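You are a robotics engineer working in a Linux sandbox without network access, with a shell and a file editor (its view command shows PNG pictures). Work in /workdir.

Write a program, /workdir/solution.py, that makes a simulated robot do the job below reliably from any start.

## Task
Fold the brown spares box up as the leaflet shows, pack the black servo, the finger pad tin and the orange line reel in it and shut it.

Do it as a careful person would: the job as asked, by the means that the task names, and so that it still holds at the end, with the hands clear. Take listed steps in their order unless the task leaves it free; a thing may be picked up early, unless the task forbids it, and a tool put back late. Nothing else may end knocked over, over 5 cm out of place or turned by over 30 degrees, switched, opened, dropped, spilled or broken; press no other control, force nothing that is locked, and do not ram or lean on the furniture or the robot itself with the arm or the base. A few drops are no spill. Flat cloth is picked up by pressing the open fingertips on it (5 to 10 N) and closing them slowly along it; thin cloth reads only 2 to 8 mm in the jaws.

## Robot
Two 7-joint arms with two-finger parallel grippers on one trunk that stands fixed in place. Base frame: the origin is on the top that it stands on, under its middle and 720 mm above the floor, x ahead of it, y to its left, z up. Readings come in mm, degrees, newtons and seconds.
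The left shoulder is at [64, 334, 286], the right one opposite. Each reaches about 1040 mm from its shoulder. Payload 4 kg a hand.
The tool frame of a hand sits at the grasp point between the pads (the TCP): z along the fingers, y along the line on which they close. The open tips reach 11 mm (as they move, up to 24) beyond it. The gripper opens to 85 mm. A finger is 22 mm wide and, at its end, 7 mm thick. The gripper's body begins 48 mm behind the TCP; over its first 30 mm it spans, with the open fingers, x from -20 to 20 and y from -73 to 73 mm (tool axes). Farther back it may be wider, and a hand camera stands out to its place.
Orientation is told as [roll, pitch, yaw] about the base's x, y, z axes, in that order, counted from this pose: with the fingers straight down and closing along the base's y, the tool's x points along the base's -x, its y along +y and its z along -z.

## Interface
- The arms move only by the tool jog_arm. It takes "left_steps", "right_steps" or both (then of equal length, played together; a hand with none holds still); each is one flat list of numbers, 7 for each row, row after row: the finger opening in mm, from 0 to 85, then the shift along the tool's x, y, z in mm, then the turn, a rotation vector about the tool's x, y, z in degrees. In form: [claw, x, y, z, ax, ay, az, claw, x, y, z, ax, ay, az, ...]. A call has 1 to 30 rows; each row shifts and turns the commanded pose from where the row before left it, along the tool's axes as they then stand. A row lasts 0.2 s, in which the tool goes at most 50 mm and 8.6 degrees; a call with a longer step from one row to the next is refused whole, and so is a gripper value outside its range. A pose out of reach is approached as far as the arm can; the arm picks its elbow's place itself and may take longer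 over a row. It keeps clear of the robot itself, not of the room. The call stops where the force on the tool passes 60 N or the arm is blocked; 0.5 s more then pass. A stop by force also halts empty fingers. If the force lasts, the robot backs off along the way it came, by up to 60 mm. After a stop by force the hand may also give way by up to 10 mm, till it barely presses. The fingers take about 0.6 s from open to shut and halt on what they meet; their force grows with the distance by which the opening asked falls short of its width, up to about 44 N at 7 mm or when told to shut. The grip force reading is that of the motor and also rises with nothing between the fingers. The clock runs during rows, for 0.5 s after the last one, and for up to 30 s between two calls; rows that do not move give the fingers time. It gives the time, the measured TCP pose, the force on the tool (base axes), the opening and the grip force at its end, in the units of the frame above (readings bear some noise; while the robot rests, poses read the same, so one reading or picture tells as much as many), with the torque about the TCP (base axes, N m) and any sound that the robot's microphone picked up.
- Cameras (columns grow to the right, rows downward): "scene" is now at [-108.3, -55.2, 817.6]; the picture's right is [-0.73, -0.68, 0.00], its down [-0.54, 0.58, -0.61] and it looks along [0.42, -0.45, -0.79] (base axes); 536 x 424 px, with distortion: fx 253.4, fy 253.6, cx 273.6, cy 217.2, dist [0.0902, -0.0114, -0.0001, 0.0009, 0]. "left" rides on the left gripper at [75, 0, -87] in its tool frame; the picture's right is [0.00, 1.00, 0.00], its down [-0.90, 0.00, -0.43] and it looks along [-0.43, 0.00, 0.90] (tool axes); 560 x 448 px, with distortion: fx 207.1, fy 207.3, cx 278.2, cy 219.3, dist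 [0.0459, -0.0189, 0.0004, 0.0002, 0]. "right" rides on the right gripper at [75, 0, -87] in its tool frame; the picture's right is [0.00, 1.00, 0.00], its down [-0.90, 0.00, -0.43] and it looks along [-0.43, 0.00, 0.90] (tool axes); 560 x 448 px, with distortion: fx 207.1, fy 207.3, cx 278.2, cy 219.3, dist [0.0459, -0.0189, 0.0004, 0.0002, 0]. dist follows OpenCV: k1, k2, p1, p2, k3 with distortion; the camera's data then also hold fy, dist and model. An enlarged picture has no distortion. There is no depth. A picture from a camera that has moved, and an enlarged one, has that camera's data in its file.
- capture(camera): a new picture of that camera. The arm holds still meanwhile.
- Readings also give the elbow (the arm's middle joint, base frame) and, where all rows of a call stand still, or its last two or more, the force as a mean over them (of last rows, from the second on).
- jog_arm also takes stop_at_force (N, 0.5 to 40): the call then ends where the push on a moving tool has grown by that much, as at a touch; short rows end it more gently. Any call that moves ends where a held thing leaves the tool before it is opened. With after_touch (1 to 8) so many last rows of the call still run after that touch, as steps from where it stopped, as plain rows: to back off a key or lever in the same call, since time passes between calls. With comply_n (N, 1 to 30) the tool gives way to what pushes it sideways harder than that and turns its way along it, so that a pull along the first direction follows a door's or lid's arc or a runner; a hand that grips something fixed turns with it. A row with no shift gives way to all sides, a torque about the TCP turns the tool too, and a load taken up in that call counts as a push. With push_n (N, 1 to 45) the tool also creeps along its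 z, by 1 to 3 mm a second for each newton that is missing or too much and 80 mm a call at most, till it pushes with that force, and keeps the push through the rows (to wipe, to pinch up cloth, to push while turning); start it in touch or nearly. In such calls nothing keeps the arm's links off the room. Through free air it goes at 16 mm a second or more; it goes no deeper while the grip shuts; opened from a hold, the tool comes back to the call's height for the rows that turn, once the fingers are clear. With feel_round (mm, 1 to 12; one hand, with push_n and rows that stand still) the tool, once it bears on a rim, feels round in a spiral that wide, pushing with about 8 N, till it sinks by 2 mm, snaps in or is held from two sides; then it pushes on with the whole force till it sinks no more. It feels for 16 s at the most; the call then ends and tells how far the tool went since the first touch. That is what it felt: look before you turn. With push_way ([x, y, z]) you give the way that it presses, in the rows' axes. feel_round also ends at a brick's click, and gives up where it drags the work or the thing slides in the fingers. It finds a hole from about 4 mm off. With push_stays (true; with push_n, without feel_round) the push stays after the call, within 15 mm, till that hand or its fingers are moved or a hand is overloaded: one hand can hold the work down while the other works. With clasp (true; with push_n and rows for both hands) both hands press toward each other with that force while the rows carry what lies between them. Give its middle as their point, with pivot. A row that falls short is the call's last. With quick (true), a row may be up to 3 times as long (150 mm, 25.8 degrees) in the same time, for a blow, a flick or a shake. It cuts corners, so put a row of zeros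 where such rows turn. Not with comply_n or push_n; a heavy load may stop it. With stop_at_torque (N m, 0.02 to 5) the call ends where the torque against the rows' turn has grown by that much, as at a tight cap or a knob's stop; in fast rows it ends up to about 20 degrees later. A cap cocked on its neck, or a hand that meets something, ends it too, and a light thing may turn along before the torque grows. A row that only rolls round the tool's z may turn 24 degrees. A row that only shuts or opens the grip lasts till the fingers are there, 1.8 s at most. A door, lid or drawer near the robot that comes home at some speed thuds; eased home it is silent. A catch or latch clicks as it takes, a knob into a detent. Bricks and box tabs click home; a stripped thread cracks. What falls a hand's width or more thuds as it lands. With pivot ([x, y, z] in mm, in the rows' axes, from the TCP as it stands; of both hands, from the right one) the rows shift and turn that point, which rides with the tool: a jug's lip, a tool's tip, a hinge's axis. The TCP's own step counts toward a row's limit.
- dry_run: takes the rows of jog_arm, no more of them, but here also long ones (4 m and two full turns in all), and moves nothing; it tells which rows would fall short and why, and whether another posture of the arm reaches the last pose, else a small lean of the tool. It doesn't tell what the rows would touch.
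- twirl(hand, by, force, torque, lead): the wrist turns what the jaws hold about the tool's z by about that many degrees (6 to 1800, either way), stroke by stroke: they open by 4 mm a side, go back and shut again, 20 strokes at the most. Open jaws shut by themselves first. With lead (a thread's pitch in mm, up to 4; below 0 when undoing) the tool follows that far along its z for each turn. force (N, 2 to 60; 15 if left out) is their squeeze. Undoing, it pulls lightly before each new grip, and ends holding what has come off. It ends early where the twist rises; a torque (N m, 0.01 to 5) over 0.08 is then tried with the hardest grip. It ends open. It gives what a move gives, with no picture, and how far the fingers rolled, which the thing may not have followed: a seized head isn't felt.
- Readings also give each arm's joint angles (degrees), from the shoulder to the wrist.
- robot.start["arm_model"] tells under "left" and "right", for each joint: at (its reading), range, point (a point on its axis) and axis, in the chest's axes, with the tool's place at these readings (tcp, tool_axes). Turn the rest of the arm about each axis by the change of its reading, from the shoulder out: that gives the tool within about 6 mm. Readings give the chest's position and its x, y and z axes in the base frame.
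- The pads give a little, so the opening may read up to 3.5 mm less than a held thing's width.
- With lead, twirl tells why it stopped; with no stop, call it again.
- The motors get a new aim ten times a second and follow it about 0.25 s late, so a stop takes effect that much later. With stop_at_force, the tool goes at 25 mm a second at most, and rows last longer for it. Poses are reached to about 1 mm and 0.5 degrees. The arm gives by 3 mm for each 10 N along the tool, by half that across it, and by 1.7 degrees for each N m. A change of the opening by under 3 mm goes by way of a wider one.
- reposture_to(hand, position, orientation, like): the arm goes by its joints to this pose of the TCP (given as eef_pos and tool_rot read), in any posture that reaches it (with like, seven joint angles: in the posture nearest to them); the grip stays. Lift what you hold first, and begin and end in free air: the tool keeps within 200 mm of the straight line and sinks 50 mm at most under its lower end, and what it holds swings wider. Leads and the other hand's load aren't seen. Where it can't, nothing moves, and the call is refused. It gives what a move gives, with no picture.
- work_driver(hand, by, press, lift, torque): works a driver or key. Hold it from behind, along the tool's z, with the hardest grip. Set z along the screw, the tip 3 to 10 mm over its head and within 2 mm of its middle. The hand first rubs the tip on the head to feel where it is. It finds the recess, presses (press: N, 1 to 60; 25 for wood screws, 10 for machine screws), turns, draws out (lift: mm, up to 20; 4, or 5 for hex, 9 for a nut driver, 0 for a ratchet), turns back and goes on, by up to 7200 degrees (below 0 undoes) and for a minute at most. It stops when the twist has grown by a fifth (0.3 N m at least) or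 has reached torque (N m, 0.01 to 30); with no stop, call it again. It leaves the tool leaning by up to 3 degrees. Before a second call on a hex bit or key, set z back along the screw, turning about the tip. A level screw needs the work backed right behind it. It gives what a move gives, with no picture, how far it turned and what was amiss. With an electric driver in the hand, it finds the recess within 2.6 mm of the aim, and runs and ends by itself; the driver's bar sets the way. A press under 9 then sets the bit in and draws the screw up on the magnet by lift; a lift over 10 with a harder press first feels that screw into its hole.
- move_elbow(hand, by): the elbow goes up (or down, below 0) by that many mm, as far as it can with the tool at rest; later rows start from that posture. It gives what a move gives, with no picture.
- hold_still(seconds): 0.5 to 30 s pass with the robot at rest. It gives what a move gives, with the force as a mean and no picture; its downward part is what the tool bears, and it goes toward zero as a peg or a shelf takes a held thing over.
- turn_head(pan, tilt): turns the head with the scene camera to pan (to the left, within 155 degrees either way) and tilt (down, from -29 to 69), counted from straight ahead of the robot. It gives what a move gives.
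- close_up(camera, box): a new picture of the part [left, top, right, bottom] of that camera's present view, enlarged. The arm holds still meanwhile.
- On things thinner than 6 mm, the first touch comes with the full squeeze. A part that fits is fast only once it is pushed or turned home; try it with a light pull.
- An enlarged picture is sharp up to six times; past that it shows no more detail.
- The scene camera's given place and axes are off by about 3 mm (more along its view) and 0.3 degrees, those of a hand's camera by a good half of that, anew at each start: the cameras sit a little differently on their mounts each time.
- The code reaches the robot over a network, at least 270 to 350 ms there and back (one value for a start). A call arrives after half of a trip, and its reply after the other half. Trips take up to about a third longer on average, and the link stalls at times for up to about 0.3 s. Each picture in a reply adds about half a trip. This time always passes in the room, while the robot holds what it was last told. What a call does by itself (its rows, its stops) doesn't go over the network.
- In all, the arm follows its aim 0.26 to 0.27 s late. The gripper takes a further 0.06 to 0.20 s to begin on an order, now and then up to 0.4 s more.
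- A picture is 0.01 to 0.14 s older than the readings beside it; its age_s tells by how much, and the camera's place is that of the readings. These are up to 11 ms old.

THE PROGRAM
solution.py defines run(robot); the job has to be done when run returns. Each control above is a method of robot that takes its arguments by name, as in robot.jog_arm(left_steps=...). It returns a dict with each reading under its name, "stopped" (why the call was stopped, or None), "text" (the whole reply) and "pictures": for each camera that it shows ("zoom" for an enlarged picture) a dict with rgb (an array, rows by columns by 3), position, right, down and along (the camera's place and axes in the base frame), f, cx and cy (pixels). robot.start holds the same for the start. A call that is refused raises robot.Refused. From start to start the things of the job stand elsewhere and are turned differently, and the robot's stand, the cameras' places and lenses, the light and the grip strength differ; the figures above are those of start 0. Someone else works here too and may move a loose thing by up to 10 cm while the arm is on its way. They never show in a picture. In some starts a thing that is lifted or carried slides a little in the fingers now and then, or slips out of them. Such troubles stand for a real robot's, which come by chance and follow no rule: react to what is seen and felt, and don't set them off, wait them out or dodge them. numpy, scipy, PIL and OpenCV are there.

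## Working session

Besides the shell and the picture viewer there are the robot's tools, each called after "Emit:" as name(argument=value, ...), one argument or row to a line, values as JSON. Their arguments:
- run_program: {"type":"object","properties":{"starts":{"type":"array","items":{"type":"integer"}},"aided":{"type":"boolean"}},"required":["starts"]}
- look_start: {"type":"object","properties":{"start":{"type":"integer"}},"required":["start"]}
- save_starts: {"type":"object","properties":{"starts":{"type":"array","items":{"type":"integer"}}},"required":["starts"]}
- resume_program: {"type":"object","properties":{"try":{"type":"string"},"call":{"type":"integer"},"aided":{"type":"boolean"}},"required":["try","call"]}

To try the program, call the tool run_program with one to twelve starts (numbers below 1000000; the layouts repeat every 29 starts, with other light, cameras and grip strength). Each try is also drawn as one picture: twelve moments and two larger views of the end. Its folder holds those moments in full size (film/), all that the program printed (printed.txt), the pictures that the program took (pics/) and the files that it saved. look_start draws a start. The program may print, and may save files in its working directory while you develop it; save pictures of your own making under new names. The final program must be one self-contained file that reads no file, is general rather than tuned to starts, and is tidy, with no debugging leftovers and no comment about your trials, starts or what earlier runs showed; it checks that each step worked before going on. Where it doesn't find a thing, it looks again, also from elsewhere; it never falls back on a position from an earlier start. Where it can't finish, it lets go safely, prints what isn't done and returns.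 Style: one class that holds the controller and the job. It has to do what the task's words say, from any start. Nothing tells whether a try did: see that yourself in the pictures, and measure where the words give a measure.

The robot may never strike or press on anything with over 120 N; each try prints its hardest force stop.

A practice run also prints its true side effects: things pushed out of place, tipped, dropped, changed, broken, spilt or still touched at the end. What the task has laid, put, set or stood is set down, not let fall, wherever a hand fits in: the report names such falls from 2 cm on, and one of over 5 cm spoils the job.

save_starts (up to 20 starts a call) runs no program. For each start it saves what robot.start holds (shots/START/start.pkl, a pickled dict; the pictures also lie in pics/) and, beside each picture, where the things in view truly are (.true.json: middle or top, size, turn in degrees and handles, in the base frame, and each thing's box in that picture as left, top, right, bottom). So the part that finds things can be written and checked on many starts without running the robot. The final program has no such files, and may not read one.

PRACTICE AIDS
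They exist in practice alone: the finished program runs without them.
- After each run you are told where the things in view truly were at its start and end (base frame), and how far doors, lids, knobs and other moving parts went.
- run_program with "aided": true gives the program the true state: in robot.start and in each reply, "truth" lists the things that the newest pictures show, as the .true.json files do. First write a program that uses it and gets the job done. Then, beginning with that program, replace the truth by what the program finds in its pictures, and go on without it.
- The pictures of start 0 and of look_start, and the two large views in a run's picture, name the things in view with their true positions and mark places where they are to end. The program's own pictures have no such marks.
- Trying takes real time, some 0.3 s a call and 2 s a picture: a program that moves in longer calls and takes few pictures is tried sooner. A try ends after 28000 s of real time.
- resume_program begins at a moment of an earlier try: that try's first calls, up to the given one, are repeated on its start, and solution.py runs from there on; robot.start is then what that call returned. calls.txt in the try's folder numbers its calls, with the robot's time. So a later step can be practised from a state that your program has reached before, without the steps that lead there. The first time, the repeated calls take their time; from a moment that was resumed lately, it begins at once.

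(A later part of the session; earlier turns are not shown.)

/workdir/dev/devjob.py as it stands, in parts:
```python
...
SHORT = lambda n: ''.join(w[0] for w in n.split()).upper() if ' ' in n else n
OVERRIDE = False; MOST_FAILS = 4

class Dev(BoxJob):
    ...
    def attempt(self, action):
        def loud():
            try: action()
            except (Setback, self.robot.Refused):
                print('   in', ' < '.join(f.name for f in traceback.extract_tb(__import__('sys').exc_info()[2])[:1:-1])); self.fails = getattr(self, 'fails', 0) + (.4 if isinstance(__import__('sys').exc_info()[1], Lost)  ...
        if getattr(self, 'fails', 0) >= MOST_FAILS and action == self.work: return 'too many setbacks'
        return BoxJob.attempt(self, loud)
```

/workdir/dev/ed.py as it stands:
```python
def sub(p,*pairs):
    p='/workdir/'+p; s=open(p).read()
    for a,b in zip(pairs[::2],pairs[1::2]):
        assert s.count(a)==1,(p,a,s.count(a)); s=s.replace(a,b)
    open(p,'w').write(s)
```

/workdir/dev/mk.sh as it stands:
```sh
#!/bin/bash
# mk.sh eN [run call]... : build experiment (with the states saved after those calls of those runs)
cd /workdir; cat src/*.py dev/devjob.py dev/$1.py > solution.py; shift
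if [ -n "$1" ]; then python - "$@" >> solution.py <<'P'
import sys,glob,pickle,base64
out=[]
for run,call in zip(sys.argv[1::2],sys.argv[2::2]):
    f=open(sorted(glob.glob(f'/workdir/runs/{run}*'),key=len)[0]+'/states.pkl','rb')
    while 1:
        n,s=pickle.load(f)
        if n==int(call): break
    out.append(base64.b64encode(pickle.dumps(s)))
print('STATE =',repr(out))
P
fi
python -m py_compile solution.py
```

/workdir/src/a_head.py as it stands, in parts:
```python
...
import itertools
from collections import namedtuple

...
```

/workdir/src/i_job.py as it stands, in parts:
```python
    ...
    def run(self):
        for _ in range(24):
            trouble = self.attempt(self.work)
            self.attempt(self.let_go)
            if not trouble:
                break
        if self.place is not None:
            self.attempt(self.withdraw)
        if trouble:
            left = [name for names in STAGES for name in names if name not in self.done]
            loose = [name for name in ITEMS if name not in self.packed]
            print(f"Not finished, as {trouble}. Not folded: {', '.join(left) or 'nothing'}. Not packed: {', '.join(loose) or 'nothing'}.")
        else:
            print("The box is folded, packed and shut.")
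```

```bash
cd /workdir; sed -n 1,40p runs/069_start54/log.txt | cut -c1-200; cat src/g_drag.py
```

```text
6 12.1 survey [ 55.  -89.   -0.5] [ 422.  -210.5    0. ] {'BS': array([  -4., -434.]), 'OLR': array([ 320., -494.]), 'FPT': array([ 200., -422.])}
   leaflet error [ 0.  -0.5] 0.5
6 PLAN [55, -89, 0]RS [103, 140, -42]LS,RBE [259, 157, -65]LFE,LBE [279, 152, -36]RFE,FW,RLW,LLW,LF,BW [69, 166, -88]lid cpu 89
6 12 CARRY black servo [  -4. -434.] 61
  elbow right 88 56.4 23.1
10 51   black servo [  -3. -428.    0.] -9 err [-2.  0.] 2 tilt 0
17 STOP jog_arm stopped in row 11 (right hand): the force on the tool changed by as much as was asked; the commanded pose now 
17 65   . set down: r tip[  -4.6 -316.5   11. ] e[0 0 0] F[-1  0  1] |  
20 68   black servo [  40.  -487.5    0. ] 0 err [-1.   0.5] -1 tilt 0
20 68 CARRY finger pad tin [ 200. -422.] 55
22 74   finger pad tin [ 199.5 -421.5    0. ] 0 err [-3.5 -2.5] -0 tilt 0
29 STOP jog_arm stopped in row 10 (right hand): the force on the tool changed by as much as was asked; the commanded pose now 
29 88   . set down: r tip[ 138.5 -310.3   10. ] e[0 0 0] F[0 0 0] |  
32 91   finger pad tin [ 186.5 -490.5    0. ] 0 err [-3.5 -2.5] -0 tilt 0
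  elbow right 45 -61.6 -37.7
  elbow right 93 -60.4 -9.4
  elbow left 40 28.5 22.7
42 115   box [ 56.5 -86.5  -0.6] moved 2.9 err [1.6 2.5] 0.4 
42 115 STEP RS 25 left at [164.  30.] 0 [1, 0] hold [-83.  30.] -132 [-25, 0]
43 119   . down: l tip[162.   31.5  -0.2] e[2 0 3] F[0 1 7] r tip[-68.3  30.3   5.6] e[3 1 9] F[ 0  1 32] |  
44 122   . push: l tip[149.6  30.4  -0.1] e[11  0  3] F[15  1  6] r tip[-68.2  30.3   5.5] e[-3  3 11] F[-8  4 35] |  
45 125   . pried: l tip[141.3  30.5  26.9] e[14  0  3] F[18  0  4] r tip[-68.4  30.2   5.4] e[-3  2 11] F[-8  3 36] | RS34 
46 131   . upright: l tip[100.1  28.8  34.9] e[ 4 -1  1] F[4 0 1] r tip[-68.4  30.3   5.4] e[-1  1 12] F[-8  0 36] | RS93 
47 133   . over 149.2: l tip[69.6 30.2 21.2] e[10 -3 15] F[12  5 25] r tip[-68.4  30.3   5.4] e[-1  1 12] F[-7  1 37] | RBE-30 RS148 RFE-30 
48 135   . over 162.4: l tip[65.7 30.1 13.7] e[ 6 -3 14] F[ 6  5 25] r tip[-68.4  30.3   5.4] e[-1  1 12] F[-8  0 36] | RBE-78 RS161 RFE-78 
51 137   box [ 56.5 -88.   -0.5] moved 1.5 err [0.8 1. ] 0.5 
51 137   . done right side: | RBE-38 RS84 RFE-38 
51 137 SLIDE right 13 at [91.5 40.2 44. ] z [ 0.  -0.7 -0.7]
55 151   box [ 59.  -91.   -0.5] moved 3.9 err [ 3.3 -1.9] 0.5 
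61 163   box [109.  140.  -42.2] moved 6.0 err [ 3.3 -1.7] 0.3 
  elbow right 51 51.1 29.3
  elbow right 46 53.6 30.0
72 191   box [105.5 141.  -42.7] moved 3.9 err [-0.6 -3.3] 0.3 
72 191 STEP LS 2 left at [-164.   -5.] 180 [-1, -12] hold [51. 11.] -1 [6, 26]
73 194   . down: l tip[-161.2    0.4    0.5] e[0 0 1] F[-3  1  9] r tip[51.7 -2.   3.8] e[ 1  2 13] F[-1 -1 29] |  
74 197   . push: l tip[-150.7    0.4    0.7] e[-5 -1  0] F[-12   0   6] r tip[51.8 -2.   3.6] e[ 6  4 16] F[ 9  1 39] |  
75 200   . pried: l tip[-141.5    0.4   28.3] e[-6  0  1] F[-23   1   9] r tip[52.  -2.   3.6] e[ 6  4 16] F[10  0 39] | LS35 
76 205   . upright: l tip[-99.9  -0.4  35.1] e[ 0 -1  0] F[-6  0  0] r tip[52.1 -2.1  3.7] e[ 4  4 16] F[ 6  1 36] | LS95 
77 208   . over 153.2: l tip[-68.2  -0.4  20.4] e[-3 -1  9] F[-14   0  26] r tip[52.1 -2.   3.6] e[ 4  4 16] F[ 5  1 36] | LFE-39 LS151 LBE-39 
78 209   . over 164.0: l tip[-65.3  -0.4  13.8] e[ 0 -1  8] F[-6  1 27] r tip[52.1 -2.   3.6] e[ 4  4 16] F[ 6  1 37] | LFE-79 LS161 LBE-79 

    # ------------------------------------------------------------------ sliding the blank

    @staticmethod
    def as_slide(place):
        """A place of the box as x and y of the middle of the blank, and its turn."""
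        origin, axes = place
        return vec(*(origin + 85 * axes[:, 1])[:2], heading_of(axes))

    @staticmethod
    def from_slide(q):
        axes = turn(Z, q[..., 2].ravel()).reshape(*q.shape[:-1], 3, 3)
        return q * (1, 1, 0) - 85 * axes[..., 1], axes

    def rim(self, angles, spacing=30):
        """Points along the edges of all panels, in the box frame."""
        points = []
        for name, (R, t) in self.panel_frames(angles).items():
            outline = np.array([(x, y, CARD / 2) for x, y in PANELS[name][3]])
            for a, b in zip(outline, np.roll(outline, 1, 0)):
                points += list(np.linspace(a, b, int(np.linalg.norm(b - a) / spacing) + 1, endpoint=False) @ R.T + t)
        return np.array(points)

    def blank_gap(self, q, rim):
        """Least distance of the blank, at these slide places, from the leaflet, the table's edges and the trunk."""
        origin, axes = self.from_slide(q)
        points = origin[..., None, :] + rim @ np.swapaxes(axes, -1, -2)
        trunk = np.where(rim[:, 2] > 5, self.trunk_gap(points) + 8, 99)
        edges = (self.table_gaps(points) + (0, 0, 0, 80)).min(-1)
        return np.minimum.reduce([self.leaflet_gap(points), edges, trunk]).min(-1)

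    def slide_path(self, start, goal, done):
        """Slide places that lead the blank to its goal, clear of the room, and how much clearance they lack."""
        rim, t, rng = self.rim(self.angles_after(done), 45), np.linspace(0, 1, 25), np.random.default_rng(3)
        goal = vec(*goal[:2], start[2] + wrap(goal[2] - start[2]))
        ends = self.blank_gap(np.array([start, goal]), rim)
        rise = np.linalg.norm((goal - start) * (1, 1, 3)) / 8
        need = np.minimum.reduce([ends[0] - 2 + rise * t, ends[1] - 2 + rise * (1 - t), 0 * t + 25])
        bumps = np.stack([np.interp(t, (0, .25, .75, 1), weights) for weights in ((0, 1, 0, 0), (0, 0, 1, 0))], 1)
        line, bend = start + t[:, None] * (goal - start), np.zeros((1, 2, 3))
        for spread in (1, .5, .25, 0):
            q = line + bumps @ bend
            lack = np.maximum(need - self.blank_gap(q, rim), 0).max(1)
            k = np.argmin(lack + np.linalg.norm(np.diff(q, axis=1) * (1, 1, 3), axis=2).sum(1) / 25)
            if lack[k] < 1:
                break
            noise = rng.normal(size=(60, 1, 3)) + .6 * rng.normal(size=(60, 2, 3))
            noise[0] = 0
            bend = bend[k] + spread * noise * (45, 45, 10 * bool(done))
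        return q[k], lack[k]

    def spaced(self, path):
        """A slide path in even, short stretches."""
        length = np.r_[0, np.cumsum(self.travel(path[:-1], path[1:]))]
        marks = np.linspace(0, length[-1], int(length[-1] / 24) + 2)
        return np.stack([np.interp(marks, length, column) for column in path.T], 1)

    def handles(self, done):
        """Tool poses, in the box frame, that pinch a wall which stands up after these steps."""
        poses = []
        for name in ("right side", "left side"):
            if name in done:
                point, out = vec(*PANELS[name][1], 26), vec(*PANELS[name][2], 0)
                along = np.cross(Z, out)
                for station, flip, lean in itertools.product((-45, 0, 45), (90, -90), np.linspace(-42, 42, 7)):
                    R = self.tool_turn(np.degrees(np.arctan2(out[1], out[0])) + flip, lean * along[:2])
                    poses.append((point + (station - .5 * lean) * along - TIP[2] * R[:, 2], R, (lean / 20) ** 2))
        p, R, cost = map(np.array, zip(*poses))
        free = self.card_gap(self.hand_balls(p, R, 36), self.angles_after(done), ("right side", "left side")) > 0
        return p[free], R[free], cost[free]

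    def slide_poses(self, hand, path, done):
        """Ways for a hand to take the blank along a path: by a wall, or by a fingertip while all is flat."""
        origin, axes = self.from_slide(path)
        if done:
            p, R, cost = self.handles(done)
            return origin + np.einsum("kij,nj->nki", axes, p), axes @ R[:, None], cost
        spots = [(x, y, CARD) for x in (-50, 0, 50) for y in (-60, 0, 60, 190, 270)]
        ways = list(itertools.product(spots, (-90, 0, 90), (-40, -20, 0, 20, 40), (-25, 0, 25)))
        spot, style = np.array([way[0] for way in ways]), np.array([way[1:] for way in ways], float)
        at = origin + np.einsum("kij,nj->nki", axes, spot)
        span = at - self.shoulder[hand]
        bearing = np.degrees(np.arctan2(span[..., 1], span[..., 0]))
        R = turn(Z, bearing.ravel()).reshape(*bearing.shape, 3, 3) @ self.tool_turn(style[:, 0], style[:, 1:])[:, None]
        return at + self.tip_offset(R), R, (np.hypot(*style[:, 1:].T) / 12) ** 2 + np.abs(spot[:, 1] - 40) / 30

    def plan_slide(self, path, done, least):
        """The hand and its poses that take the blank farthest along a path in one go, with at least that clearance."""
        best = (0, None, None, None)
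        for hand in HANDS:
            p, R, cost = self.slide_poses(hand, path, done)
            margin, alive = np.full(len(p), 30.0), np.arange(len(p))
            for k in range(len(path)):
                balls, ease = self.arm_shape(hand, p[alive, k][:, None] + np.outer((0, 60), Z), R[alive, k][:, None], 30)
                margin[alive] = np.minimum(margin[alive], np.minimum(ease, self.room_gap(hand, balls)).min(1))
                alive = alive[margin[alive] > least]
                if not len(alive):
                    break
                i = alive[np.argmax((margin - cost)[alive])]
                worth = 40 * k + margin[i] - cost[i] - np.linalg.norm(p[i, 0] - self.aim[hand].p) / 60
                if k and (best[1] is None or worth > best[0]):
                    best = (worth, hand, p[i, :k + 1], R[i, :k + 1])
        return best[1:]

    def can_slide(self, path, done):
        """Whether the hands, taking turns, get the blank to the end of a path."""
        path = self.spaced(path)
        for _ in range(5):
            if self.travel(path[0], path[-1]) < 9:
                return True
            hand, p, _ = self.plan_slide(path, done, 9)
            if hand is None:
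                break
            path = path[len(p) - 1:]
        return False

    def slide(self, hand, p, R):
        """Takes hold of the blank and slides it through these poses; tells whether it was still there to take."""
        width, before = 36.0 if self.done else 0.0, self.place
        above, way = Aim(p[0] + 60 * Z, R[0], width), [Aim(*pose) for pose in zip(p, R)]
        goals = {hand: above}
        if min(self.arms_apart(hand, aim, self.aim[OTHER[hand]]) for aim in way) < 50 or self.aim[OTHER[hand]].p[2] < 150:
            goals[OTHER[hand]] = self.aside(OTHER[hand], above, *way)
        self.bring(goals)
        self.find_box([hand])
        shift = self.place[0] + self.place[1] @ ((p[0] - before[0]) @ before[1]) - p[0]
        if np.linalg.norm(shift) > 15:
            return False
        way = [aim._replace(p=aim.p + shift * (1 - k / len(way)), step=20) for k, aim in enumerate(way)]
        if self.done:
            self.must_move({hand: [way[0]._replace(p=way[0].p + 50 * Z, width=width)] + [way[0]._replace(width=w) for w in (width, 16, 8)]})
            self.pinch(hand)
            self.must_move({hand: way[1:]})
            self.pinch(hand, width)
        else:
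            self.must_move({hand: self.press(hand, way[0], 10)})
            down = self.aim[hand].p - way[0].p
            self.must_move({hand: [aim._replace(p=aim.p + down, step=14) for aim in way[1:]]})
        self.lift_off(hand)
        return True

    def slide_to(self, goal, names, later):
        """Slides the blank to a slide place, in as many goes as it takes till these steps can be done there."""
        for _ in range(10):
            now = self.as_slide(self.place)
            goal = vec(*goal[:2], goal[2] if self.done else now[2])
            near = self.travel(now, goal) < 9
            if near or self.travel(now, goal) < 60 and self.steps_at(now, self.done, 6.0)[0][:len(names)] == names:
                self.clear_way([now[None]], later)
                return
            path = self.spaced(self.slide_path(now, goal, self.done)[0])
            self.clear_way([path], later)
            hand, p, R = self.plan_slide(path, self.done, 3)
            if hand is None:
                break
            if self.slide(hand, p, R):
                self.relocate(path[len(p) - 1])
                self.find_box([hand])
        raise Setback("the blank could not be slid to where both hands reach it")
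```

```bash
cd /workdir; python - <<'EOF'
import sys; sys.path.insert(0,'dev')
from ed import sub
sub('src/i_job.py',
'''        for _ in range(24):
            trouble = self.attempt(self.work)
            self.attempt(self.let_go)
            if not trouble:
                break
''','''        """Works on after each setback, till ten have come at the same point of the job."""
        setbacks = Counter()
        while 10 not in setbacks.values():
            trouble = self.attempt(self.work)
            self.attempt(self.let_go)
            if not trouble:
                break
            setbacks[len(self.done), len(self.packed)] += 1
''')
sub('src/a_head.py','from collections import namedtuple','from collections import Counter, namedtuple')
EOF
cat dev/e20.py; sed -i 's/OVERRIDE = False; MOST_FAILS = 4/OVERRIDE = False; MOST_FAILS = 8/' dev/devjob.py; bash dev/mk.sh e20
```

```text
MOST_FAILS = 4


def run(robot):
    j = Dev(robot)
    try:
        j.run()
    except Exception:
        print(traceback.format_exc())
    print('END', j.reply['time'], 'cpu', round(time.process_time() - j.cpu), j.done[-1:], j.ang())
    builtins.print('end', j.reply['time'], j.done[-1:], 'setbacks', getattr(j, 'fails', 0))
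```

Emit:
run_program(
  starts=[49,54,29,53,1,3,13,14,15,17,18,22],
  aided=true,
)

```text
start 49: the program ran to its end; ended at 708 s after 276 calls; force stops 0; side effects: none; picture: runs/073_start49/film.png
truly, at the start (base frame, mm): brown spares box middle [208.0, 111.0, 2.0], turned 14.0 degrees; black servo middle [9.0, -190.0, 10.0], turned 54.0 degrees; brown spares box inside top [207.0, 113.0, 3.0], turned 14.0 degrees; finger pad tin middle [311.0, -127.0, 10.0], turned 126.0 degrees; orange line reel middle [405.0, -179.0, 10.0], turned -166.0 degrees; leaflet middle [525.0, 105.0, 133.0], turned -92.0 degrees; brown spares box right front ear middle [349.0, 20.0, 2.0], turned to -0.0 degrees (shut 90.0, open 0.0); brown spares box right side middle [320.0, 139.0, 2.0], turned to 0.0 degrees (shut 90.0, open 0.0); brown spares box right back ear middle [291.0, 256.0, 2.0], turned to 0.0 degrees (shut 90.0, open 0.0); brown spares box front wall middle [236.0, -6.0, 2.0], turned to -0.0 degrees (shut 90.0, open 0.0); brown spares box wall top middle [243.0, -33.0, 2.0], turned to -0.0 degrees (shut 90.0, open 0.0); brown spares box inner wall middle [250.0, -60.0, 2.0], turned to 0.0 degrees (shut 90.0, open 0.0); brown spares box back wall middle [179.0, 229.0, 2.0], turned to -0.0 degrees (shut 90.0, open 0.0); brown spares box right lid wing middle [253.0, 370.0, 2.0], turned to 0.0 degrees (shut 90.0, open 0.0); brown spares box left front ear middle [124.0, -35.0, 2.0], turned to -0.0 degrees (shut 90.0, open 0.0); brown spares box left side middle [95.0, 84.0, 2.0], turned to 0.0 degrees (shut 90.0, open 0.0)
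truly, at the end (base frame, mm): brown spares box middle [291.0, 225.0, 2.0], turned -8.0 degrees; black servo middle [9.0, -190.0, 10.0], turned 54.0 degrees; brown spares box inside top [291.0, 226.0, 3.0], turned -8.0 degrees; finger pad tin middle [281.0, -190.0, 10.0], turned 125.0 degrees; orange line reel middle [405.0, -179.0, 10.0], turned -166.0 degrees; brown spares box right lid wing middle [431.0, 448.0, 2.0], turned to 0.7 degrees (shut 90.0, open 0.0); brown spares box lid flap middle [341.0, 570.0, 2.0], turned to 0.0 degrees (shut 90.0, open 0.0); brown spares box lid middle [325.0, 460.0, 2.0], turned to -0.0 degrees (shut 90.0, open 0.0); brown spares box right back ear middle [370.0, 309.0, 28.0], turned to 87.5 degrees (shut 90.0, open 0.0); brown spares box back wall middle [309.0, 345.0, 2.0], turned to 0.0 degrees (shut 90.0, open 0.0); brown spares box left lid wing middle [221.0, 478.0, 2.0], turned to 0.0 degrees (shut 90.0, open 0.0); brown spares box left back ear middle [231.0, 329.0, 34.0], turned to 87.2 degrees (shut 90.0, open 0.0); brown spares box right side middle [383.0, 211.0, 26.0], turned to 85.7 degrees (shut 90.0, open 0.0); brown spares box inner wall middle [273.0, 98.0, 64.0], turned to 9.4 degrees (shut 90.0, open 0.0); leaflet middle [525.0, 105.0, 133.0], turned -92.0 degrees; brown spares box right front ear middle [341.0, 122.0, 28.0], turned to 87.7 degrees (shut 90.0, open 0.0)
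truly, parts that move: brown spares box right front ear turns from 90 (shut) to 0 (open) degrees: -0 at the start, -78.8 to 154.6 on the way, 87.7 at the end; brown spares box right side turns from 90 (shut) to 0 (open) degrees: 0 at the start, -0.1 to 161.4 on the way, 85.7 at the end; brown spares box right back ear turns from 90 (shut) to 0 (open) degrees: 0 at the start, -78.8 to 155.3 on the way, 87.5 at the end; brown spares box front wall turns from 90 (shut) to 0 (open) degrees: -0 at the start, -0.1 to 91.3 on the way, 40.1 at the end; brown spares box wall top turns from 90 (shut) to 0 (open) degrees: -0 at the start, -0 to 91.6 on the way, 52.9 at the end; brown spares box inner wall turns from 90 (shut) to 0 (open) degrees: 0 at the start, 0 to 23.7 on the way, 9.4 at the end; brown spares box back wall turns from 90 (shut) to 0 (open) degrees: -0 at the start, -0.1 to 0.4 on the way, 0 at the end; brown spares box right lid wing turns from 90 (shut) to 0 (open) degrees: 0 at the start, 0 to 0.8 on the way, 0.7 at the end
end 707.6 ['left back ear'] setbacks 4

start 54: the program ran to its end; ended at 1028 s after 400 calls; force stops 0; side effects: none; picture: runs/073_start54/film.png
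truly, at the start (base frame, mm): brown spares box middle [54.0, -174.0, 2.0], turned -1.0 degrees; black servo middle [-1.0, -428.0, 10.0], turned -11.0 degrees; brown spares box inside top [54.0, -172.0, 3.0], turned -1.0 degrees; finger pad tin middle [203.0, -419.0, 10.0], turned 81.0 degrees; orange line reel middle [311.0, -499.0, 10.0], turned 159.0 degrees; leaflet middle [422.0, -210.0, 133.0], turned -89.0 degrees; brown spares box right back ear middle [171.0, -55.0, 2.0], turned to 0.0 degrees (shut 90.0, open 0.0); brown spares box right lid wing middle [163.0, 65.0, 2.0], turned to 0.0 degrees (shut 90.0, open 0.0); brown spares box right side middle [170.0, -175.0, 2.0], turned to 0.0 degrees (shut 90.0, open 0.0); brown spares box back wall middle [55.0, -53.0, 2.0], turned to -0.0 degrees (shut 90.0, open 0.0); brown spares box lid middle [57.0, 63.0, 2.0], turned to 0.0 degrees (shut 90.0, open 0.0); brown spares box right front ear middle [168.0, -298.0, 2.0], turned to -0.0 degrees (shut 90.0, open 0.0)
truly, at the end (base frame, mm): brown spares box back wall middle [209.0, 18.0, 26.0], turned to 87.5 degrees (shut 90.0, open 0.0); leaflet middle [422.0, -210.0, 133.0], turned -89.0 degrees; brown spares box right side middle [299.0, -82.0, 26.0], turned to 89.6 degrees (shut 90.0, open 0.0); brown spares box wall top middle [205.0, -174.0, 51.0], turned to 87.0 degrees (shut 90.0, open 0.0); brown spares box front wall middle [205.0, -177.0, 26.0], turned to 89.4 degrees (shut 90.0, open 0.0); brown spares box inner wall middle [205.0, -170.0, 27.0], turned to 92.2 degrees (shut 90.0, open 0.0); brown spares box lid middle [207.0, -73.0, 50.0], turned to 93.1 degrees (shut 90.0, open 0.0); brown spares box left lid wing middle [123.0, -74.0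, 31.0], turned to 98.7 degrees (shut 90.0, open 0.0); brown spares box left side middle [115.0, -78.0, 26.0], turned to 89.7 degrees (shut 90.0, open 0.0)
truly, parts that move: brown spares box right back ear turns from 90 (shut) to 0 (open) degrees: 0 at the start, -77.6 to 159.2 on the way, 89.4 at the end; brown spares box right lid wing turns from 90 (shut) to 0 (open) degrees: 0 at the start, 0 to 172 on the way, 98.5 at the end; brown spares box right side turns from 90 (shut) to 0 (open) degrees: 0 at the start, -0.1 to 161 on the way, 89.6 at the end; brown spares box back wall turns from 90 (shut) to 0 (open) degrees: -0 at the start, -0.8 to 90.5 on the way, 87.5 at the end; brown spares box lid turns from 90 (shut) to 0 (open) degrees: 0 at the start, -0.5 to 93.1 on the way, 93.1 at the end; brown spares box right front ear turns from 90 (shut) to 0 (open) degrees: -0 at the start, -77.6 to 165.5 on the way, 89.6 at the end; brown spares box inner wall turns from 90 (shut) to 0 (open) degrees: 0 at the start, 0 to 108.7 on the way, 92.2 at the end; brown spares box wall top turns from 90 (shut) to 0 (open) degrees: -0 at the start, -0 to 97 on the way, 87 at the end
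end 1028.0 ['lid'] setbacks 3

start 29: the program ran to its end; ended at 578 s after 220 calls; force stops 1, the hardest at 60 N; side effects: none; picture: runs/073_start29/film.png
truly, at the start (base frame, mm): brown spares box middle [274.0, -395.0, 2.0], turned 76.0 degrees; black servo middle [477.0, -571.0, 10.0], turned -32.0 degrees; brown spares box inside top [272.0, -394.0, 3.0], turned 76.0 degrees; finger pad tin middle [426.0, -644.0, 10.0], turned 170.0 degrees; orange line reel middle [608.0, -422.0, 10.0], turned 155.0 degrees; leaflet middle [529.0, -107.0, 133.0], turned -44.0 degrees; brown spares box left side middle [247.0, -507.0, 2.0], turned to 0.0 degrees (shut 90.0, open 0.0); brown spares box left front ear middle [366.0, -536.0, 2.0], turned to -0.0 degrees (shut 90.0, open 0.0); brown spares box left back ear middle [130.0, -479.0, 2.0], turned to 0.0 degrees (shut 90.0, open 0.0); brown spares box right side middle [301.0, -282.0, 2.0], turned to 0.0 degrees (shut 90.0, open 0.0); brown spares box right front ear middle [420.0, -311.0, 2.0], turned to -0.0 degrees (shut 90.0, open 0.0); brown spares box right back ear middle [184.0, -253.0, 2.0], turned to 0.0 degrees (shut 90.0, open 0.0)
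truly, at the end (base frame, mm): brown spares box middle [473.0, -449.0, 2.0], turned 61.0 degrees; black servo middle [549.0, -728.0, 10.0], turned -32.0 degrees; brown spares box inside top [472.0, -448.0, 3.0], turned 61.0 degrees; finger pad tin middle [759.0, -550.0, 10.0], turned 149.0 degrees; orange line reel middle [788.0, -430.0, 10.0], turned 135.0 degrees; brown spares box left side middle [429.0, -531.0, 26.0], turned to 84.7 degrees (shut 90.0, open 0.0); brown spares box left back ear middle [355.0, -461.0, 28.0], turned to 78.5 degrees (shut 90.0, open 0.0); brown spares box left front ear middle [527.0, -552.0, 29.0], turned to 84.1 degrees (shut 90.0, open 0.0); brown spares box right lid wing middle [313.0, -241.0, 2.0], turned to 0.1 degrees (shut 90.0, open 0.0); brown spares box lid flap middle [167.0, -282.0, 2.0], turned to 0.0 degrees (shut 90.0, open 0.0); brown spares box left lid wing middle [211.0, -427.0, 2.0], turned to 0.2 degrees (shut 90.0, open 0.0); brown spares box back wall middle [367.0, -391.0, 2.0], turned to 0.0 degrees (shut 90.0, open 0.0); brown spares box inner wall middle [601.0, -519.0, 46.0], turned to 16.4 degrees (shut 90.0, open 0.0); leaflet middle [529.0, -107.0, 133.0], turned -44.0 degrees; brown spares box front wall middle [579.0, -506.0, 9.0], turned to 16.9 degrees (shut 90.0, open 0.0); brown spares box wall top middle [600.0, -518.0, 19.0], turned to 56.3 degrees (shut 90.0, open 0.0)
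truly, parts that move: brown spares box left side turns from 90 (shut) to 0 (open) degrees: 0 at the start, -0.1 to 161 on the way, 84.7 at the end; brown spares box left front ear turns from 90 (shut) to 0 (open) degrees: -0 at the start, -77.8 to 149 on the way, 84.1 at the end; brown spares box left back ear turns from 90 (shut) to 0 (open) degrees: 0 at the start, -77.7 to 140.4 on the way, 78.5 at the end; brown spares box right side turns from 90 (shut) to 0 (open) degrees: 0 at the start, 0 to 160.7 on the way, 83.8 at the end; brown spares box right front ear turns from 90 (shut) to 0 (open) degrees: -0 at the start, -76.7 to 155 on the way, 87.4 at the end; brown spares box right back ear turns from 90 (shut) to 0 (open) degrees: 0 at the start, -76.6 to 152.5 on the way, 85.6 at the end; brown spares box wall top turns from 90 (shut) to 0 (open) degrees: -0 at the start, -0 to 145.8 on the way, 56.3 at the end; brown spares box inner wall turns from 90 (shut) to 0 (open) degrees: 0 at the start, 0 to 48.3 on the way, 16.4 at the end
end 577.4 ['left back ear'] setbacks 4

start 53: the program ran to its end; ended at 760 s after 337 calls; force stops 0; side effects: none; picture: runs/073_start53/film.png
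truly, at the start (base frame, mm): brown spares box middle [233.0, -232.0, 2.0], turned 59.0 degrees; black servo middle [480.0, -580.0, 10.0], turned 70.0 degrees; brown spares box inside top [231.0, -231.0, 3.0], turned 59.0 degrees; finger pad tin middle [500.0, -407.0, 10.0], turned 125.0 degrees; orange line reel middle [431.0, -452.0, 10.0], turned 155.0 degrees; leaflet middle [356.0, 37.0, 133.0], turned -44.0 degrees; brown spares box right side middle [293.0, -133.0, 2.0], turned to 0.0 degrees (shut 90.0, open 0.0); brown spares box inner wall middle [384.0, -324.0, 2.0], turned to 0.0 degrees (shut 90.0, open 0.0); brown spares box right front ear middle [398.0, -197.0, 2.0], turned to -0.0 degrees (shut 90.0, open 0.0); brown spares box wall top middle [360.0, -310.0, 2.0], turned to -0.0 degrees (shut 90.0, open 0.0); brown spares box front wall middle [336.0, -295.0, 2.0], turned to -0.0 degrees (shut 90.0, open 0.0); brown spares box right back ear middle [190.0, -70.0, 2.0], turned to 0.0 degrees (shut 90.0, open 0.0); brown spares box left front ear middle [277.0, -395.0, 2.0], turned to -0.0 degrees (shut 90.0, open 0.0); brown spares box back wall middle [129.0, -169.0, 2.0], turned to -0.0 degrees (shut 90.0, open 0.0); brown spares box right lid wing middle [83.0, -16.0, 2.0], turned to 0.0 degrees (shut 90.0, open 0.0); brown spares box left side middle [172.0, -331.0, 2.0], turned to 0.0 degrees (shut 90.0, open 0.0)
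truly, at the end (base frame, mm): brown spares box middle [441.0, -326.0, 2.0], turned 67.0 degrees; leaflet middle [356.0, 37.0, 133.0], turned -44.0 degrees; brown spares box left side middle [405.0, -410.0, 26.0], turned to 89.5 degrees (shut 90.0, open 0.0); brown spares box left front ear middle [503.0, -420.0, 26.0], turned to 89.6 degrees (shut 90.0, open 0.0); brown spares box right back ear middle [380.0, -230.0, 26.0], turned to 89.4 degrees (shut 90.0, open 0.0); brown spares box wall top middle [527.0, -362.0, 51.0], turned to 88.8 degrees (shut 90.0, open 0.0); brown spares box inner wall middle [524.0, -361.0, 27.0], turned to 90.3 degrees (shut 90.0, open 0.0); brown spares box front wall middle [530.0, -363.0, 26.0], turned to 89.4 degrees (shut 90.0, open 0.0); brown spares box lid flap middle [519.0, -359.0, 24.0], turned to 85.7 degrees (shut 90.0, open 0.0); brown spares box lid middle [435.0, -323.0, 48.0], turned to 94.0 degrees (shut 90.0, open 0.0); brown spares box back wall middle [351.0, -287.0, 26.0], turned to 87.8 degrees (shut 90.0, open 0.0); brown spares box right side middle [477.0, -241.0, 26.0], turned to 89.5 degrees (shut 90.0, open 0.0)
truly, parts that move: brown spares box right side turns from 90 (shut) to 0 (open) degrees: 0 at the start, -0.1 to 161.1 on the way, 89.5 at the end; brown spares box inner wall turns from 90 (shut) to 0 (open) degrees: 0 at the start, 0 to 109 on the way, 90.3 at the end; brown spares box right front ear turns from 90 (shut) to 0 (open) degrees: -0 at the start, -78.1 to 147.9 on the way, 89.6 at the end; brown spares box wall top turns from 90 (shut) to 0 (open) degrees: -0 at the start, -0 to 97.1 on the way, 88.8 at the end; brown spares box front wall turns from 90 (shut) to 0 (open) degrees: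 -0 at the start, -0.1 to 91.1 on the way, 89.4 at the end; brown spares box right back ear turns from 90 (shut) to 0 (open) degrees: 0 at the start, -78 to 151.2 on the way, 89.4 at the end; brown spares box left front ear turns from 90 (shut) to 0 (open) degrees: -0 at the start, -75.5 to 157 on the way, 89.6 at the end; brown spares box back wall turns from 90 (shut) to 0 (open) degrees: -0 at the start, -0.8 to 90.5 on the way, 87.8 at the end
end 760.1 ['lid'] setbacks 0.4

start 1: the program ran to its end; ended at 871 s after 350 calls; force stops 0; side effects: none; picture: runs/073_start1/film.png
truly, at the start (base frame, mm): brown spares box middle [182.0, 86.0, 2.0], turned 17.0 degrees; black servo middle [147.0, -233.0, 10.0], turned -152.0 degrees; brown spares box inside top [182.0, 87.0, 3.0], turned 17.0 degrees; finger pad tin middle [56.0, -216.0, 10.0], turned -157.0 degrees; orange line reel middle [272.0, -225.0, 10.0], turned 97.0 degrees; brown spares box right front ear middle [328.0, 1.0, 2.0], turned to -0.0 degrees (shut 90.0, open 0.0); brown spares box inner wall middle [232.0, -84.0, 2.0], turned to 0.0 degrees (shut 90.0, open 0.0); brown spares box wall top middle [225.0, -57.0, 2.0], turned to -0.0 degrees (shut 90.0, open 0.0); brown spares box front wall middle [217.0, -31.0, 2.0], turned to -0.0 degrees (shut 90.0, open 0.0); leaflet middle [523.0, 153.0, 133.0], turned -92.0 degrees; brown spares box right side middle [294.0, 119.0, 2.0], turned to 0.0 degrees (shut 90.0, open 0.0); brown spares box left front ear middle [106.0, -65.0, 2.0], turned to -0.0 degrees (shut 90.0, open 0.0); brown spares box right back ear middle [259.0, 234.0, 2.0], turned to 0.0 degrees (shut 90.0, open 0.0); brown spares box left side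 middle [71.0, 52.0, 2.0], turned to 0.0 degrees (shut 90.0, open 0.0); brown spares box back wall middle [148.0, 202.0, 2.0], turned to -0.0 degrees (shut 90.0, open 0.0)
truly, at the end (base frame, mm): brown spares box wall top middle [430.0, -331.0, 51.0], turned to 84.7 degrees (shut 90.0, open 0.0); leaflet middle [523.0, 153.0, 133.0], turned -92.0 degrees; brown spares box front wall middle [432.0, -334.0, 26.0], turned to 89.4 degrees (shut 90.0, open 0.0); brown spares box inner wall middle [428.0, -328.0, 27.0], turned to 94.4 degrees (shut 90.0, open 0.0); brown spares box left side middle [301.0, -311.0, 26.0], turned to 89.6 degrees (shut 90.0, open 0.0); brown spares box lid middle [370.0, -251.0, 47.0], turned to 94.5 degrees (shut 90.0, open 0.0); brown spares box right side middle [448.0, -201.0, 26.0], turned to 89.6 degrees (shut 90.0, open 0.0); brown spares box back wall middle [316.0, -178.0, 26.0], turned to 87.6 degrees (shut 90.0, open 0.0)
truly, parts that move: brown spares box right front ear turns from 90 (shut) to 0 (open) degrees: -0 at the start, -77.9 to 147 on the way, 89.6 at the end; brown spares box inner wall turns from 90 (shut) to 0 (open) degrees: 0 at the start, 0 to 109.7 on the way, 94.4 at the end; brown spares box wall top turns from 90 (shut) to 0 (open) degrees: -0 at the start, -0 to 96.5 on the way, 84.7 at the end; brown spares box front wall turns from 90 (shut) to 0 (open) degrees: -0 at the start, -0.1 to 91.3 on the way, 89.4 at the end; brown spares box right side turns from 90 (shut) to 0 (open) degrees: 0 at the start, 0 to 161.1 on the way, 89.6 at the end; brown spares box left front ear turns from 90 (shut) to 0 (open) degrees: -0 at the start, -78 to 153.1 on the way, 89.6 at the end; brown spares box right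 back ear turns from 90 (shut) to 0 (open) degrees: 0 at the start, -77.9 to 155.9 on the way, 89.6 at the end; brown spares box left side turns from 90 (shut) to 0 (open) degrees: 0 at the start, 0 to 161.1 on the way, 89.6 at the end
end 870.9 ['lid'] setbacks 1

start 3: the program ran to its end; ended at 1095 s after 442 calls; force stops 0; side effects: none; picture: runs/073_start3/film.png
truly, at the start (base frame, mm): brown spares box middle [233.0, 197.0, 2.0], turned -5.0 degrees; black servo middle [169.0, -198.0, 10.0], turned 165.0 degrees; brown spares box inside top [233.0, 199.0, 3.0], turned -5.0 degrees; finger pad tin middle [261.0, -74.0, 10.0], turned -125.0 degrees; orange line reel middle [399.0, -44.0, 10.0], turned 27.0 degrees; leaflet middle [490.0, 226.0, 133.0], turned -90.0 degrees; brown spares box right lid wing middle [359.0, 428.0, 2.0], turned to 0.0 degrees (shut 90.0, open 0.0); brown spares box right back ear middle [358.0, 308.0, 2.0], turned to 0.0 degrees (shut 90.0, open 0.0); brown spares box right front ear middle [338.0, 65.0, 2.0], turned to -0.0 degrees (shut 90.0, open 0.0); brown spares box right side middle [348.0, 187.0, 2.0], turned to 0.0 degrees (shut 90.0, open 0.0); brown spares box lid middle [253.0, 434.0, 2.0], turned to 0.0 degrees (shut 90.0, open 0.0); brown spares box back wall middle [243.0, 318.0, 2.0], turned to -0.0 degrees (shut 90.0, open 0.0); brown spares box inner wall middle [218.0, 21.0, 2.0], turned to 0.0 degrees (shut 90.0, open 0.0); brown spares box lid flap middle [262.0, 545.0, 2.0], turned to 0.0 degrees (shut 90.0, open 0.0); brown spares box wall top middle [220.0, 49.0, 2.0], turned to -0.0 degrees (shut 90.0, open 0.0); brown spares box front wall middle [223.0, 76.0, 2.0],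 turned to -0.0 degrees (shut 90.0, open 0.0)
truly, at the end (base frame, mm): leaflet middle [490.0, 226.0, 133.0], turned -90.0 degrees; brown spares box wall top middle [288.0, -275.0, 51.0], turned to 84.7 degrees (shut 90.0, open 0.0); brown spares box right side middle [374.0, -176.0, 26.0], turned to 89.4 degrees (shut 90.0, open 0.0); brown spares box front wall middle [288.0, -278.0, 26.0], turned to 89.4 degrees (shut 90.0, open 0.0); brown spares box inner wall middle [288.0, -271.0, 27.0], turned to 94.4 degrees (shut 90.0, open 0.0); brown spares box lid flap middle [288.0, -267.0, 27.0], turned to 86.1 degrees (shut 90.0, open 0.0); brown spares box lid middle [282.0, -175.0, 49.0], turned to 93.6 degrees (shut 90.0, open 0.0); brown spares box left lid wing middle [198.0, -183.0, 30.0], turned to 97.5 degrees (shut 90.0, open 0.0); brown spares box left side middle [191.0, -187.0, 26.0], turned to 89.4 degrees (shut 90.0, open 0.0); brown spares box back wall middle [276.0, -84.0, 26.0], turned to 87.5 degrees (shut 90.0, open 0.0)
truly, parts that move: brown spares box right lid wing turns from 90 (shut) to 0 (open) degrees: 0 at the start, 0 to 172 on the way, 98.1 at the end; brown spares box right back ear turns from 90 (shut) to 0 (open) degrees: 0 at the start, -78.7 to 147.2 on the way, 89.4 at the end; brown spares box right front ear turns from 90 (shut) to 0 (open) degrees: -0 at the start, -78.7 to 152.8 on the way, 89.6 at the end; brown spares box right side turns from 90 (shut) to 0 (open) degrees: 0 at the start, 0 to 161.3 on the way, 89.4 at the end; brown spares box lid turns from 90 (shut) to 0 (open) degrees: 0 at the start, -5.8 to 93.6 on the way, 93.6 at the end; brown spares box back wall turns from 90 (shut) to 0 (open) degrees: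 -0 at the start, -0.2 to 90.5 on the way, 87.5 at the end; brown spares box inner wall turns from 90 (shut) to 0 (open) degrees: 0 at the start, 0 to 109.8 on the way, 94.4 at the end; brown spares box lid flap turns from 90 (shut) to 0 (open) degrees: 0 at the start, 0 to 110.7 on the way, 86.1 at the end
end 1095.1 ['lid'] setbacks 3.8

start 13: the program ran to its end; ended at 137 s after 60 calls; force stops 0; side effects: none; picture: runs/073_start13/film.png
truly, at the start (base frame, mm): brown spares box middle [192.0, 140.0, 2.0], turned -19.0 degrees; black servo middle [44.0, -211.0, 10.0], turned -23.0 degrees; brown spares box inside top [193.0, 142.0, 3.0], turned -19.0 degrees; finger pad tin middle [143.0, -237.0, 10.0], turned 167.0 degrees; orange line reel middle [378.0, -135.0, 10.0], turned -105.0 degrees; leaflet middle [509.0, 190.0, 133.0], turned -90.0 degrees; brown spares box right side middle [302.0, 103.0, 2.0], turned to 0.0 degrees (shut 90.0, open 0.0); brown spares box right back ear middle [341.0, 217.0, 2.0], turned to 0.0 degrees (shut 90.0, open 0.0); brown spares box right front ear middle [263.0, -13.0, 2.0], turned to -0.0 degrees (shut 90.0, open 0.0); brown spares box right lid wing middle [371.0, 334.0, 2.0], turned to 0.0 degrees (shut 90.0, open 0.0); brown spares box back wall middle [232.0, 255.0, 2.0], turned to -0.0 degrees (shut 90.0, open 0.0); brown spares box front wall middle [153.0, 26.0, 2.0], turned to -0.0 degrees (shut 90.0, open 0.0); brown spares box wall top middle [144.0, -1.0, 2.0], turned to -0.0 degrees (shut 90.0, open 0.0)
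truly, at the end (base frame, mm): brown spares box middle [193.0, 138.0, 2.0], turned -19.0 degrees; black servo middle [116.0, -178.0, 10.0], turned -26.0 degrees; brown spares box inside top [194.0, 139.0, 3.0], turned -19.0 degrees; finger pad tin middle [143.0, -237.0, 10.0], turned 167.0 degrees; orange line reel middle [378.0, -135.0, 10.0], turned -105.0 degrees; brown spares box lid flap middle [306.0, 468.0, 2.0], turned to 0.0 degrees (shut 90.0, open 0.0); brown spares box right lid wing middle [372.0, 331.0, 2.0], turned to -0.0 degrees (shut 90.0, open 0.0); brown spares box lid middle [270.0, 362.0, 2.0], turned to -0.0 degrees (shut 90.0, open 0.0); brown spares box left lid wing middle [171.0, 400.0, 2.0], turned to 0.3 degrees (shut 90.0, open 0.0); brown spares box right back ear middle [335.0, 211.0, 24.0], turned to -37.9 degrees (shut 90.0, open 0.0); brown spares box back wall middle [232.0, 252.0, 2.0], turned to 0.0 degrees (shut 90.0, open 0.0); leaflet middle [509.0, 190.0, 133.0], turned -90.0 degrees; brown spares box left back ear middle [123.0, 290.0, 2.0], turned to 0.1 degrees (shut 90.0, open 0.0); brown spares box right side middle [282.0, 107.0, 26.0], turned to 84.7 degrees (shut 90.0, open 0.0); brown spares box right front ear middle [261.0, -8.0, 24.0], turned to -37.9 degrees (shut 90.0, open 0.0); brown spares box left side middle [83.0, 175.0, 2.0], turned to 0.7 degrees (shut 90.0, open 0.0)
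truly, parts that move: brown spares box right side turns from 90 (shut) to 0 (open) degrees: 0 at the start, -0.1 to 161.2 on the way, 84.7 at the end; brown spares box right back ear turns from 90 (shut) to 0 (open) degrees: 0 at the start, -78.4 to 0.1 on the way, -37.9 at the end; brown spares box right front ear turns from 90 (shut) to 0 (open) degrees: -0 at the start, -78.4 to -0 on the way, -37.9 at the end; brown spares box right lid wing turns from 90 (shut) to 0 (open) degrees: 0 at the start, 0 to 0 on the way, -0 at the end; brown spares box back wall turns from 90 (shut) to 0 (open) degrees: -0 at the start, -0 to 0.3 on the way, 0 at the end; brown spares box front wall turns from 90 (shut) to 0 (open) degrees: -0 at the start, -0 to -0 on the way, 0 at the end; brown spares box wall top turns from 90 (shut) to 0 (open) degrees: -0 at the start, -0 to -0 on the way, -0 at the end; brown spares box inner wall turns from 90 (shut) to 0 (open) degrees: 0 at the start, 0 to 0 on the way, -0 at the end
end 137.0 ['right side'] setbacks 4.4

start 14: the program ran to its end; ended at 786 s after 316 calls; force stops 0; side effects: none; picture: runs/073_start14/film.png
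truly, at the start (base frame, mm): brown spares box middle [296.0, -409.0, 2.0], turned 15.0 degrees; black servo middle [473.0, -679.0, 10.0], turned -162.0 degrees; brown spares box inside top [295.0, -407.0, 3.0], turned 15.0 degrees; finger pad tin middle [517.0, -510.0, 10.0], turned 157.0 degrees; orange line reel middle [667.0, -415.0, 10.0], turned -84.0 degrees; brown spares box right side middle [408.0, -378.0, 2.0], turned to 0.0 degrees (shut 90.0, open 0.0); leaflet middle [423.0, -12.0, 133.0], turned -54.0 degrees; brown spares box right back ear middle [375.0, -261.0, 2.0], turned to 0.0 degrees (shut 90.0, open 0.0); brown spares box right front ear middle [440.0, -496.0, 2.0], turned to -0.0 degrees (shut 90.0, open 0.0); brown spares box back wall middle [263.0, -292.0, 2.0], turned to -0.0 degrees (shut 90.0, open 0.0); brown spares box right lid wing middle [334.0, -148.0, 2.0], turned to 0.0 degrees (shut 90.0, open 0.0); brown spares box front wall middle [328.0, -526.0, 2.0], turned to -0.0 degrees (shut 90.0, open 0.0); brown spares box wall top middle [335.0, -552.0, 2.0], turned to -0.0 degrees (shut 90.0, open 0.0); brown spares box inner wall middle [342.0, -579.0, 2.0], turned to 0.0 degrees (shut 90.0, open 0.0); brown spares box lid middle [233.0, -180.0, 2.0], turned to 0.0 degrees (shut 90.0, open 0.0); brown spares box left side middle [184.0, -439.0, 2.0], turned to 0.0 degrees (shut 90.0, open 0.0)
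truly, at the end (base frame, mm): brown spares box middle [383.0, -336.0, 2.0], turned 57.0 degrees; leaflet middle [423.0, -12.0, 133.0], turned -54.0 degrees; brown spares box left side middle [333.0, -412.0, 26.0], turned to 89.5 degrees (shut 90.0, open 0.0); brown spares box wall top middle [461.0, -387.0, 51.0], turned to 87.7 degrees (shut 90.0, open 0.0); brown spares box inner wall middle [458.0, -385.0, 27.0], turned to 91.4 degrees (shut 90.0, open 0.0); brown spares box back wall middle [301.0, -282.0, 26.0], turned to 87.6 degrees (shut 90.0, open 0.0); brown spares box lid middle [377.0, -332.0, 48.0], turned to 94.2 degrees (shut 90.0, open 0.0); brown spares box right side middle [433.0, -259.0, 26.0], turned to 89.5 degrees (shut 90.0, open 0.0)
truly, parts that move: brown spares box right side turns from 90 (shut) to 0 (open) degrees: 0 at the start, 0 to 160.6 on the way, 89.5 at the end; brown spares box right back ear turns from 90 (shut) to 0 (open) degrees: 0 at the start, -76 to 147.5 on the way, 89.5 at the end; brown spares box right front ear turns from 90 (shut) to 0 (open) degrees: -0 at the start, -76.1 to 163.8 on the way, 89.6 at the end; brown spares box back wall turns from 90 (shut) to 0 (open) degrees: -0 at the start, -0.8 to 90.5 on the way, 87.6 at the end; brown spares box right lid wing turns from 90 (shut) to 0 (open) degrees: 0 at the start, 0 to 172 on the way, 98.1 at the end; brown spares box front wall turns from 90 (shut) to 0 (open) degrees: -0 at the start, -0.1 to 91 on the way, 89.4 at the end; brown spares box wall top turns from 90 (shut) to 0 (open) degrees: -0 at the start, -0 to 96.3 on the way, 87.7 at the end; brown spares box inner wall turns from 90 (shut) to 0 (open) degrees: 0 at the start, 0 to 108.8 on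 the way, 91.4 at the end
end 786.0 ['lid'] setbacks 1

start 15: the program ran to its end; ended at 722 s after 319 calls; force stops 0; side effects: none; picture: runs/073_start15/film.png
truly, at the start (base frame, mm): brown spares box middle [242.0, -196.0, 2.0], turned 78.0 degrees; black servo middle [244.0, -458.0, 10.0], turned -44.0 degrees; brown spares box inside top [240.0, -196.0, 3.0], turned 78.0 degrees; finger pad tin middle [419.0, -571.0, 10.0], turned 59.0 degrees; orange line reel middle [443.0, -476.0, 10.0], turned 94.0 degrees; leaflet middle [425.0, 27.0, 133.0], turned -45.0 degrees; brown spares box right front ear middle [386.0, -108.0, 2.0], turned to -0.0 degrees (shut 90.0, open 0.0); brown spares box right side middle [266.0, -82.0, 2.0], turned to 0.0 degrees (shut 90.0, open 0.0); brown spares box inner wall middle [415.0, -233.0, 2.0], turned to 0.0 degrees (shut 90.0, open 0.0); brown spares box wall top middle [388.0, -227.0, 2.0], turned to -0.0 degrees (shut 90.0, open 0.0); brown spares box left front ear middle [337.0, -335.0, 2.0], turned to -0.0 degrees (shut 90.0, open 0.0); brown spares box front wall middle [360.0, -221.0, 2.0], turned to -0.0 degrees (shut 90.0, open 0.0); brown spares box right back ear middle [148.0, -57.0, 2.0], turned to 0.0 degrees (shut 90.0, open 0.0); brown spares box left side middle [218.0, -310.0, 2.0], turned to 0.0 degrees (shut 90.0, open 0.0); brown spares box back wall middle [123.0, -171.0, 2.0], turned to -0.0 degrees (shut 90.0, open 0.0); brown spares box right lid wing middle [29.0, -42.0, 2.0], turned to 0.0 degrees (shut 90.0, open 0.0)
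truly, at the end (base frame, mm): brown spares box middle [433.0, -309.0, 2.0], turned 61.0 degrees; leaflet middle [425.0, 27.0, 133.0], turned -45.0 degrees; brown spares box left side middle [389.0, -390.0, 26.0], turned to 89.5 degrees (shut 90.0, open 0.0); brown spares box back wall middle [348.0, -263.0, 26.0], turned to 87.5 degrees (shut 90.0, open 0.0); brown spares box wall top middle [515.0, -354.0, 51.0], turned to 85.7 degrees (shut 90.0, open 0.0); brown spares box front wall middle [518.0, -356.0, 26.0], turned to 89.4 degrees (shut 90.0, open 0.0); brown spares box inner wall middle [512.0, -353.0, 27.0], turned to 93.4 degrees (shut 90.0, open 0.0); brown spares box lid flap middle [508.0, -350.0, 26.0], turned to 85.9 degrees (shut 90.0, open 0.0); brown spares box lid middle [427.0, -306.0, 48.0], turned to 93.8 degrees (shut 90.0, open 0.0); brown spares box right side middle [477.0, -229.0, 26.0], turned to 89.5 degrees (shut 90.0, open 0.0)
truly, parts that move: brown spares box right front ear turns from 90 (shut) to 0 (open) degrees: -0 at the start, -77 to 148.9 on the way, 89.6 at the end; brown spares box right side turns from 90 (shut) to 0 (open) degrees: 0 at the start, 0 to 160.7 on the way, 89.5 at the end; brown spares box inner wall turns from 90 (shut) to 0 (open) degrees: 0 at the start, 0 to 109.9 on the way, 93.4 at the end; brown spares box wall top turns from 90 (shut) to 0 (open) degrees: -0 at the start, -0 to 96.6 on the way, 85.7 at the end; brown spares box left front ear turns from 90 (shut) to 0 (open) degrees: -0 at the start, -68 to 149.8 on the way, 89.6 at the end; brown spares box front wall turns from 90 (shut) to 0 (open) degrees: -0 at the start, -0.1 to 91 on the way, 89.4 at the end; brown spares box right back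 ear turns from 90 (shut) to 0 (open) degrees: 0 at the start, -76.9 to 149.8 on the way, 89.4 at the end; brown spares box left side turns from 90 (shut) to 0 (open) degrees: 0 at the start, 0 to 159.7 on the way, 89.5 at the end
end 722.0 ['lid'] setbacks 0.4

start 17: the program ran to its end; ended at 789 s after 339 calls; force stops 0; side effects: none; picture: runs/073_start17/film.png
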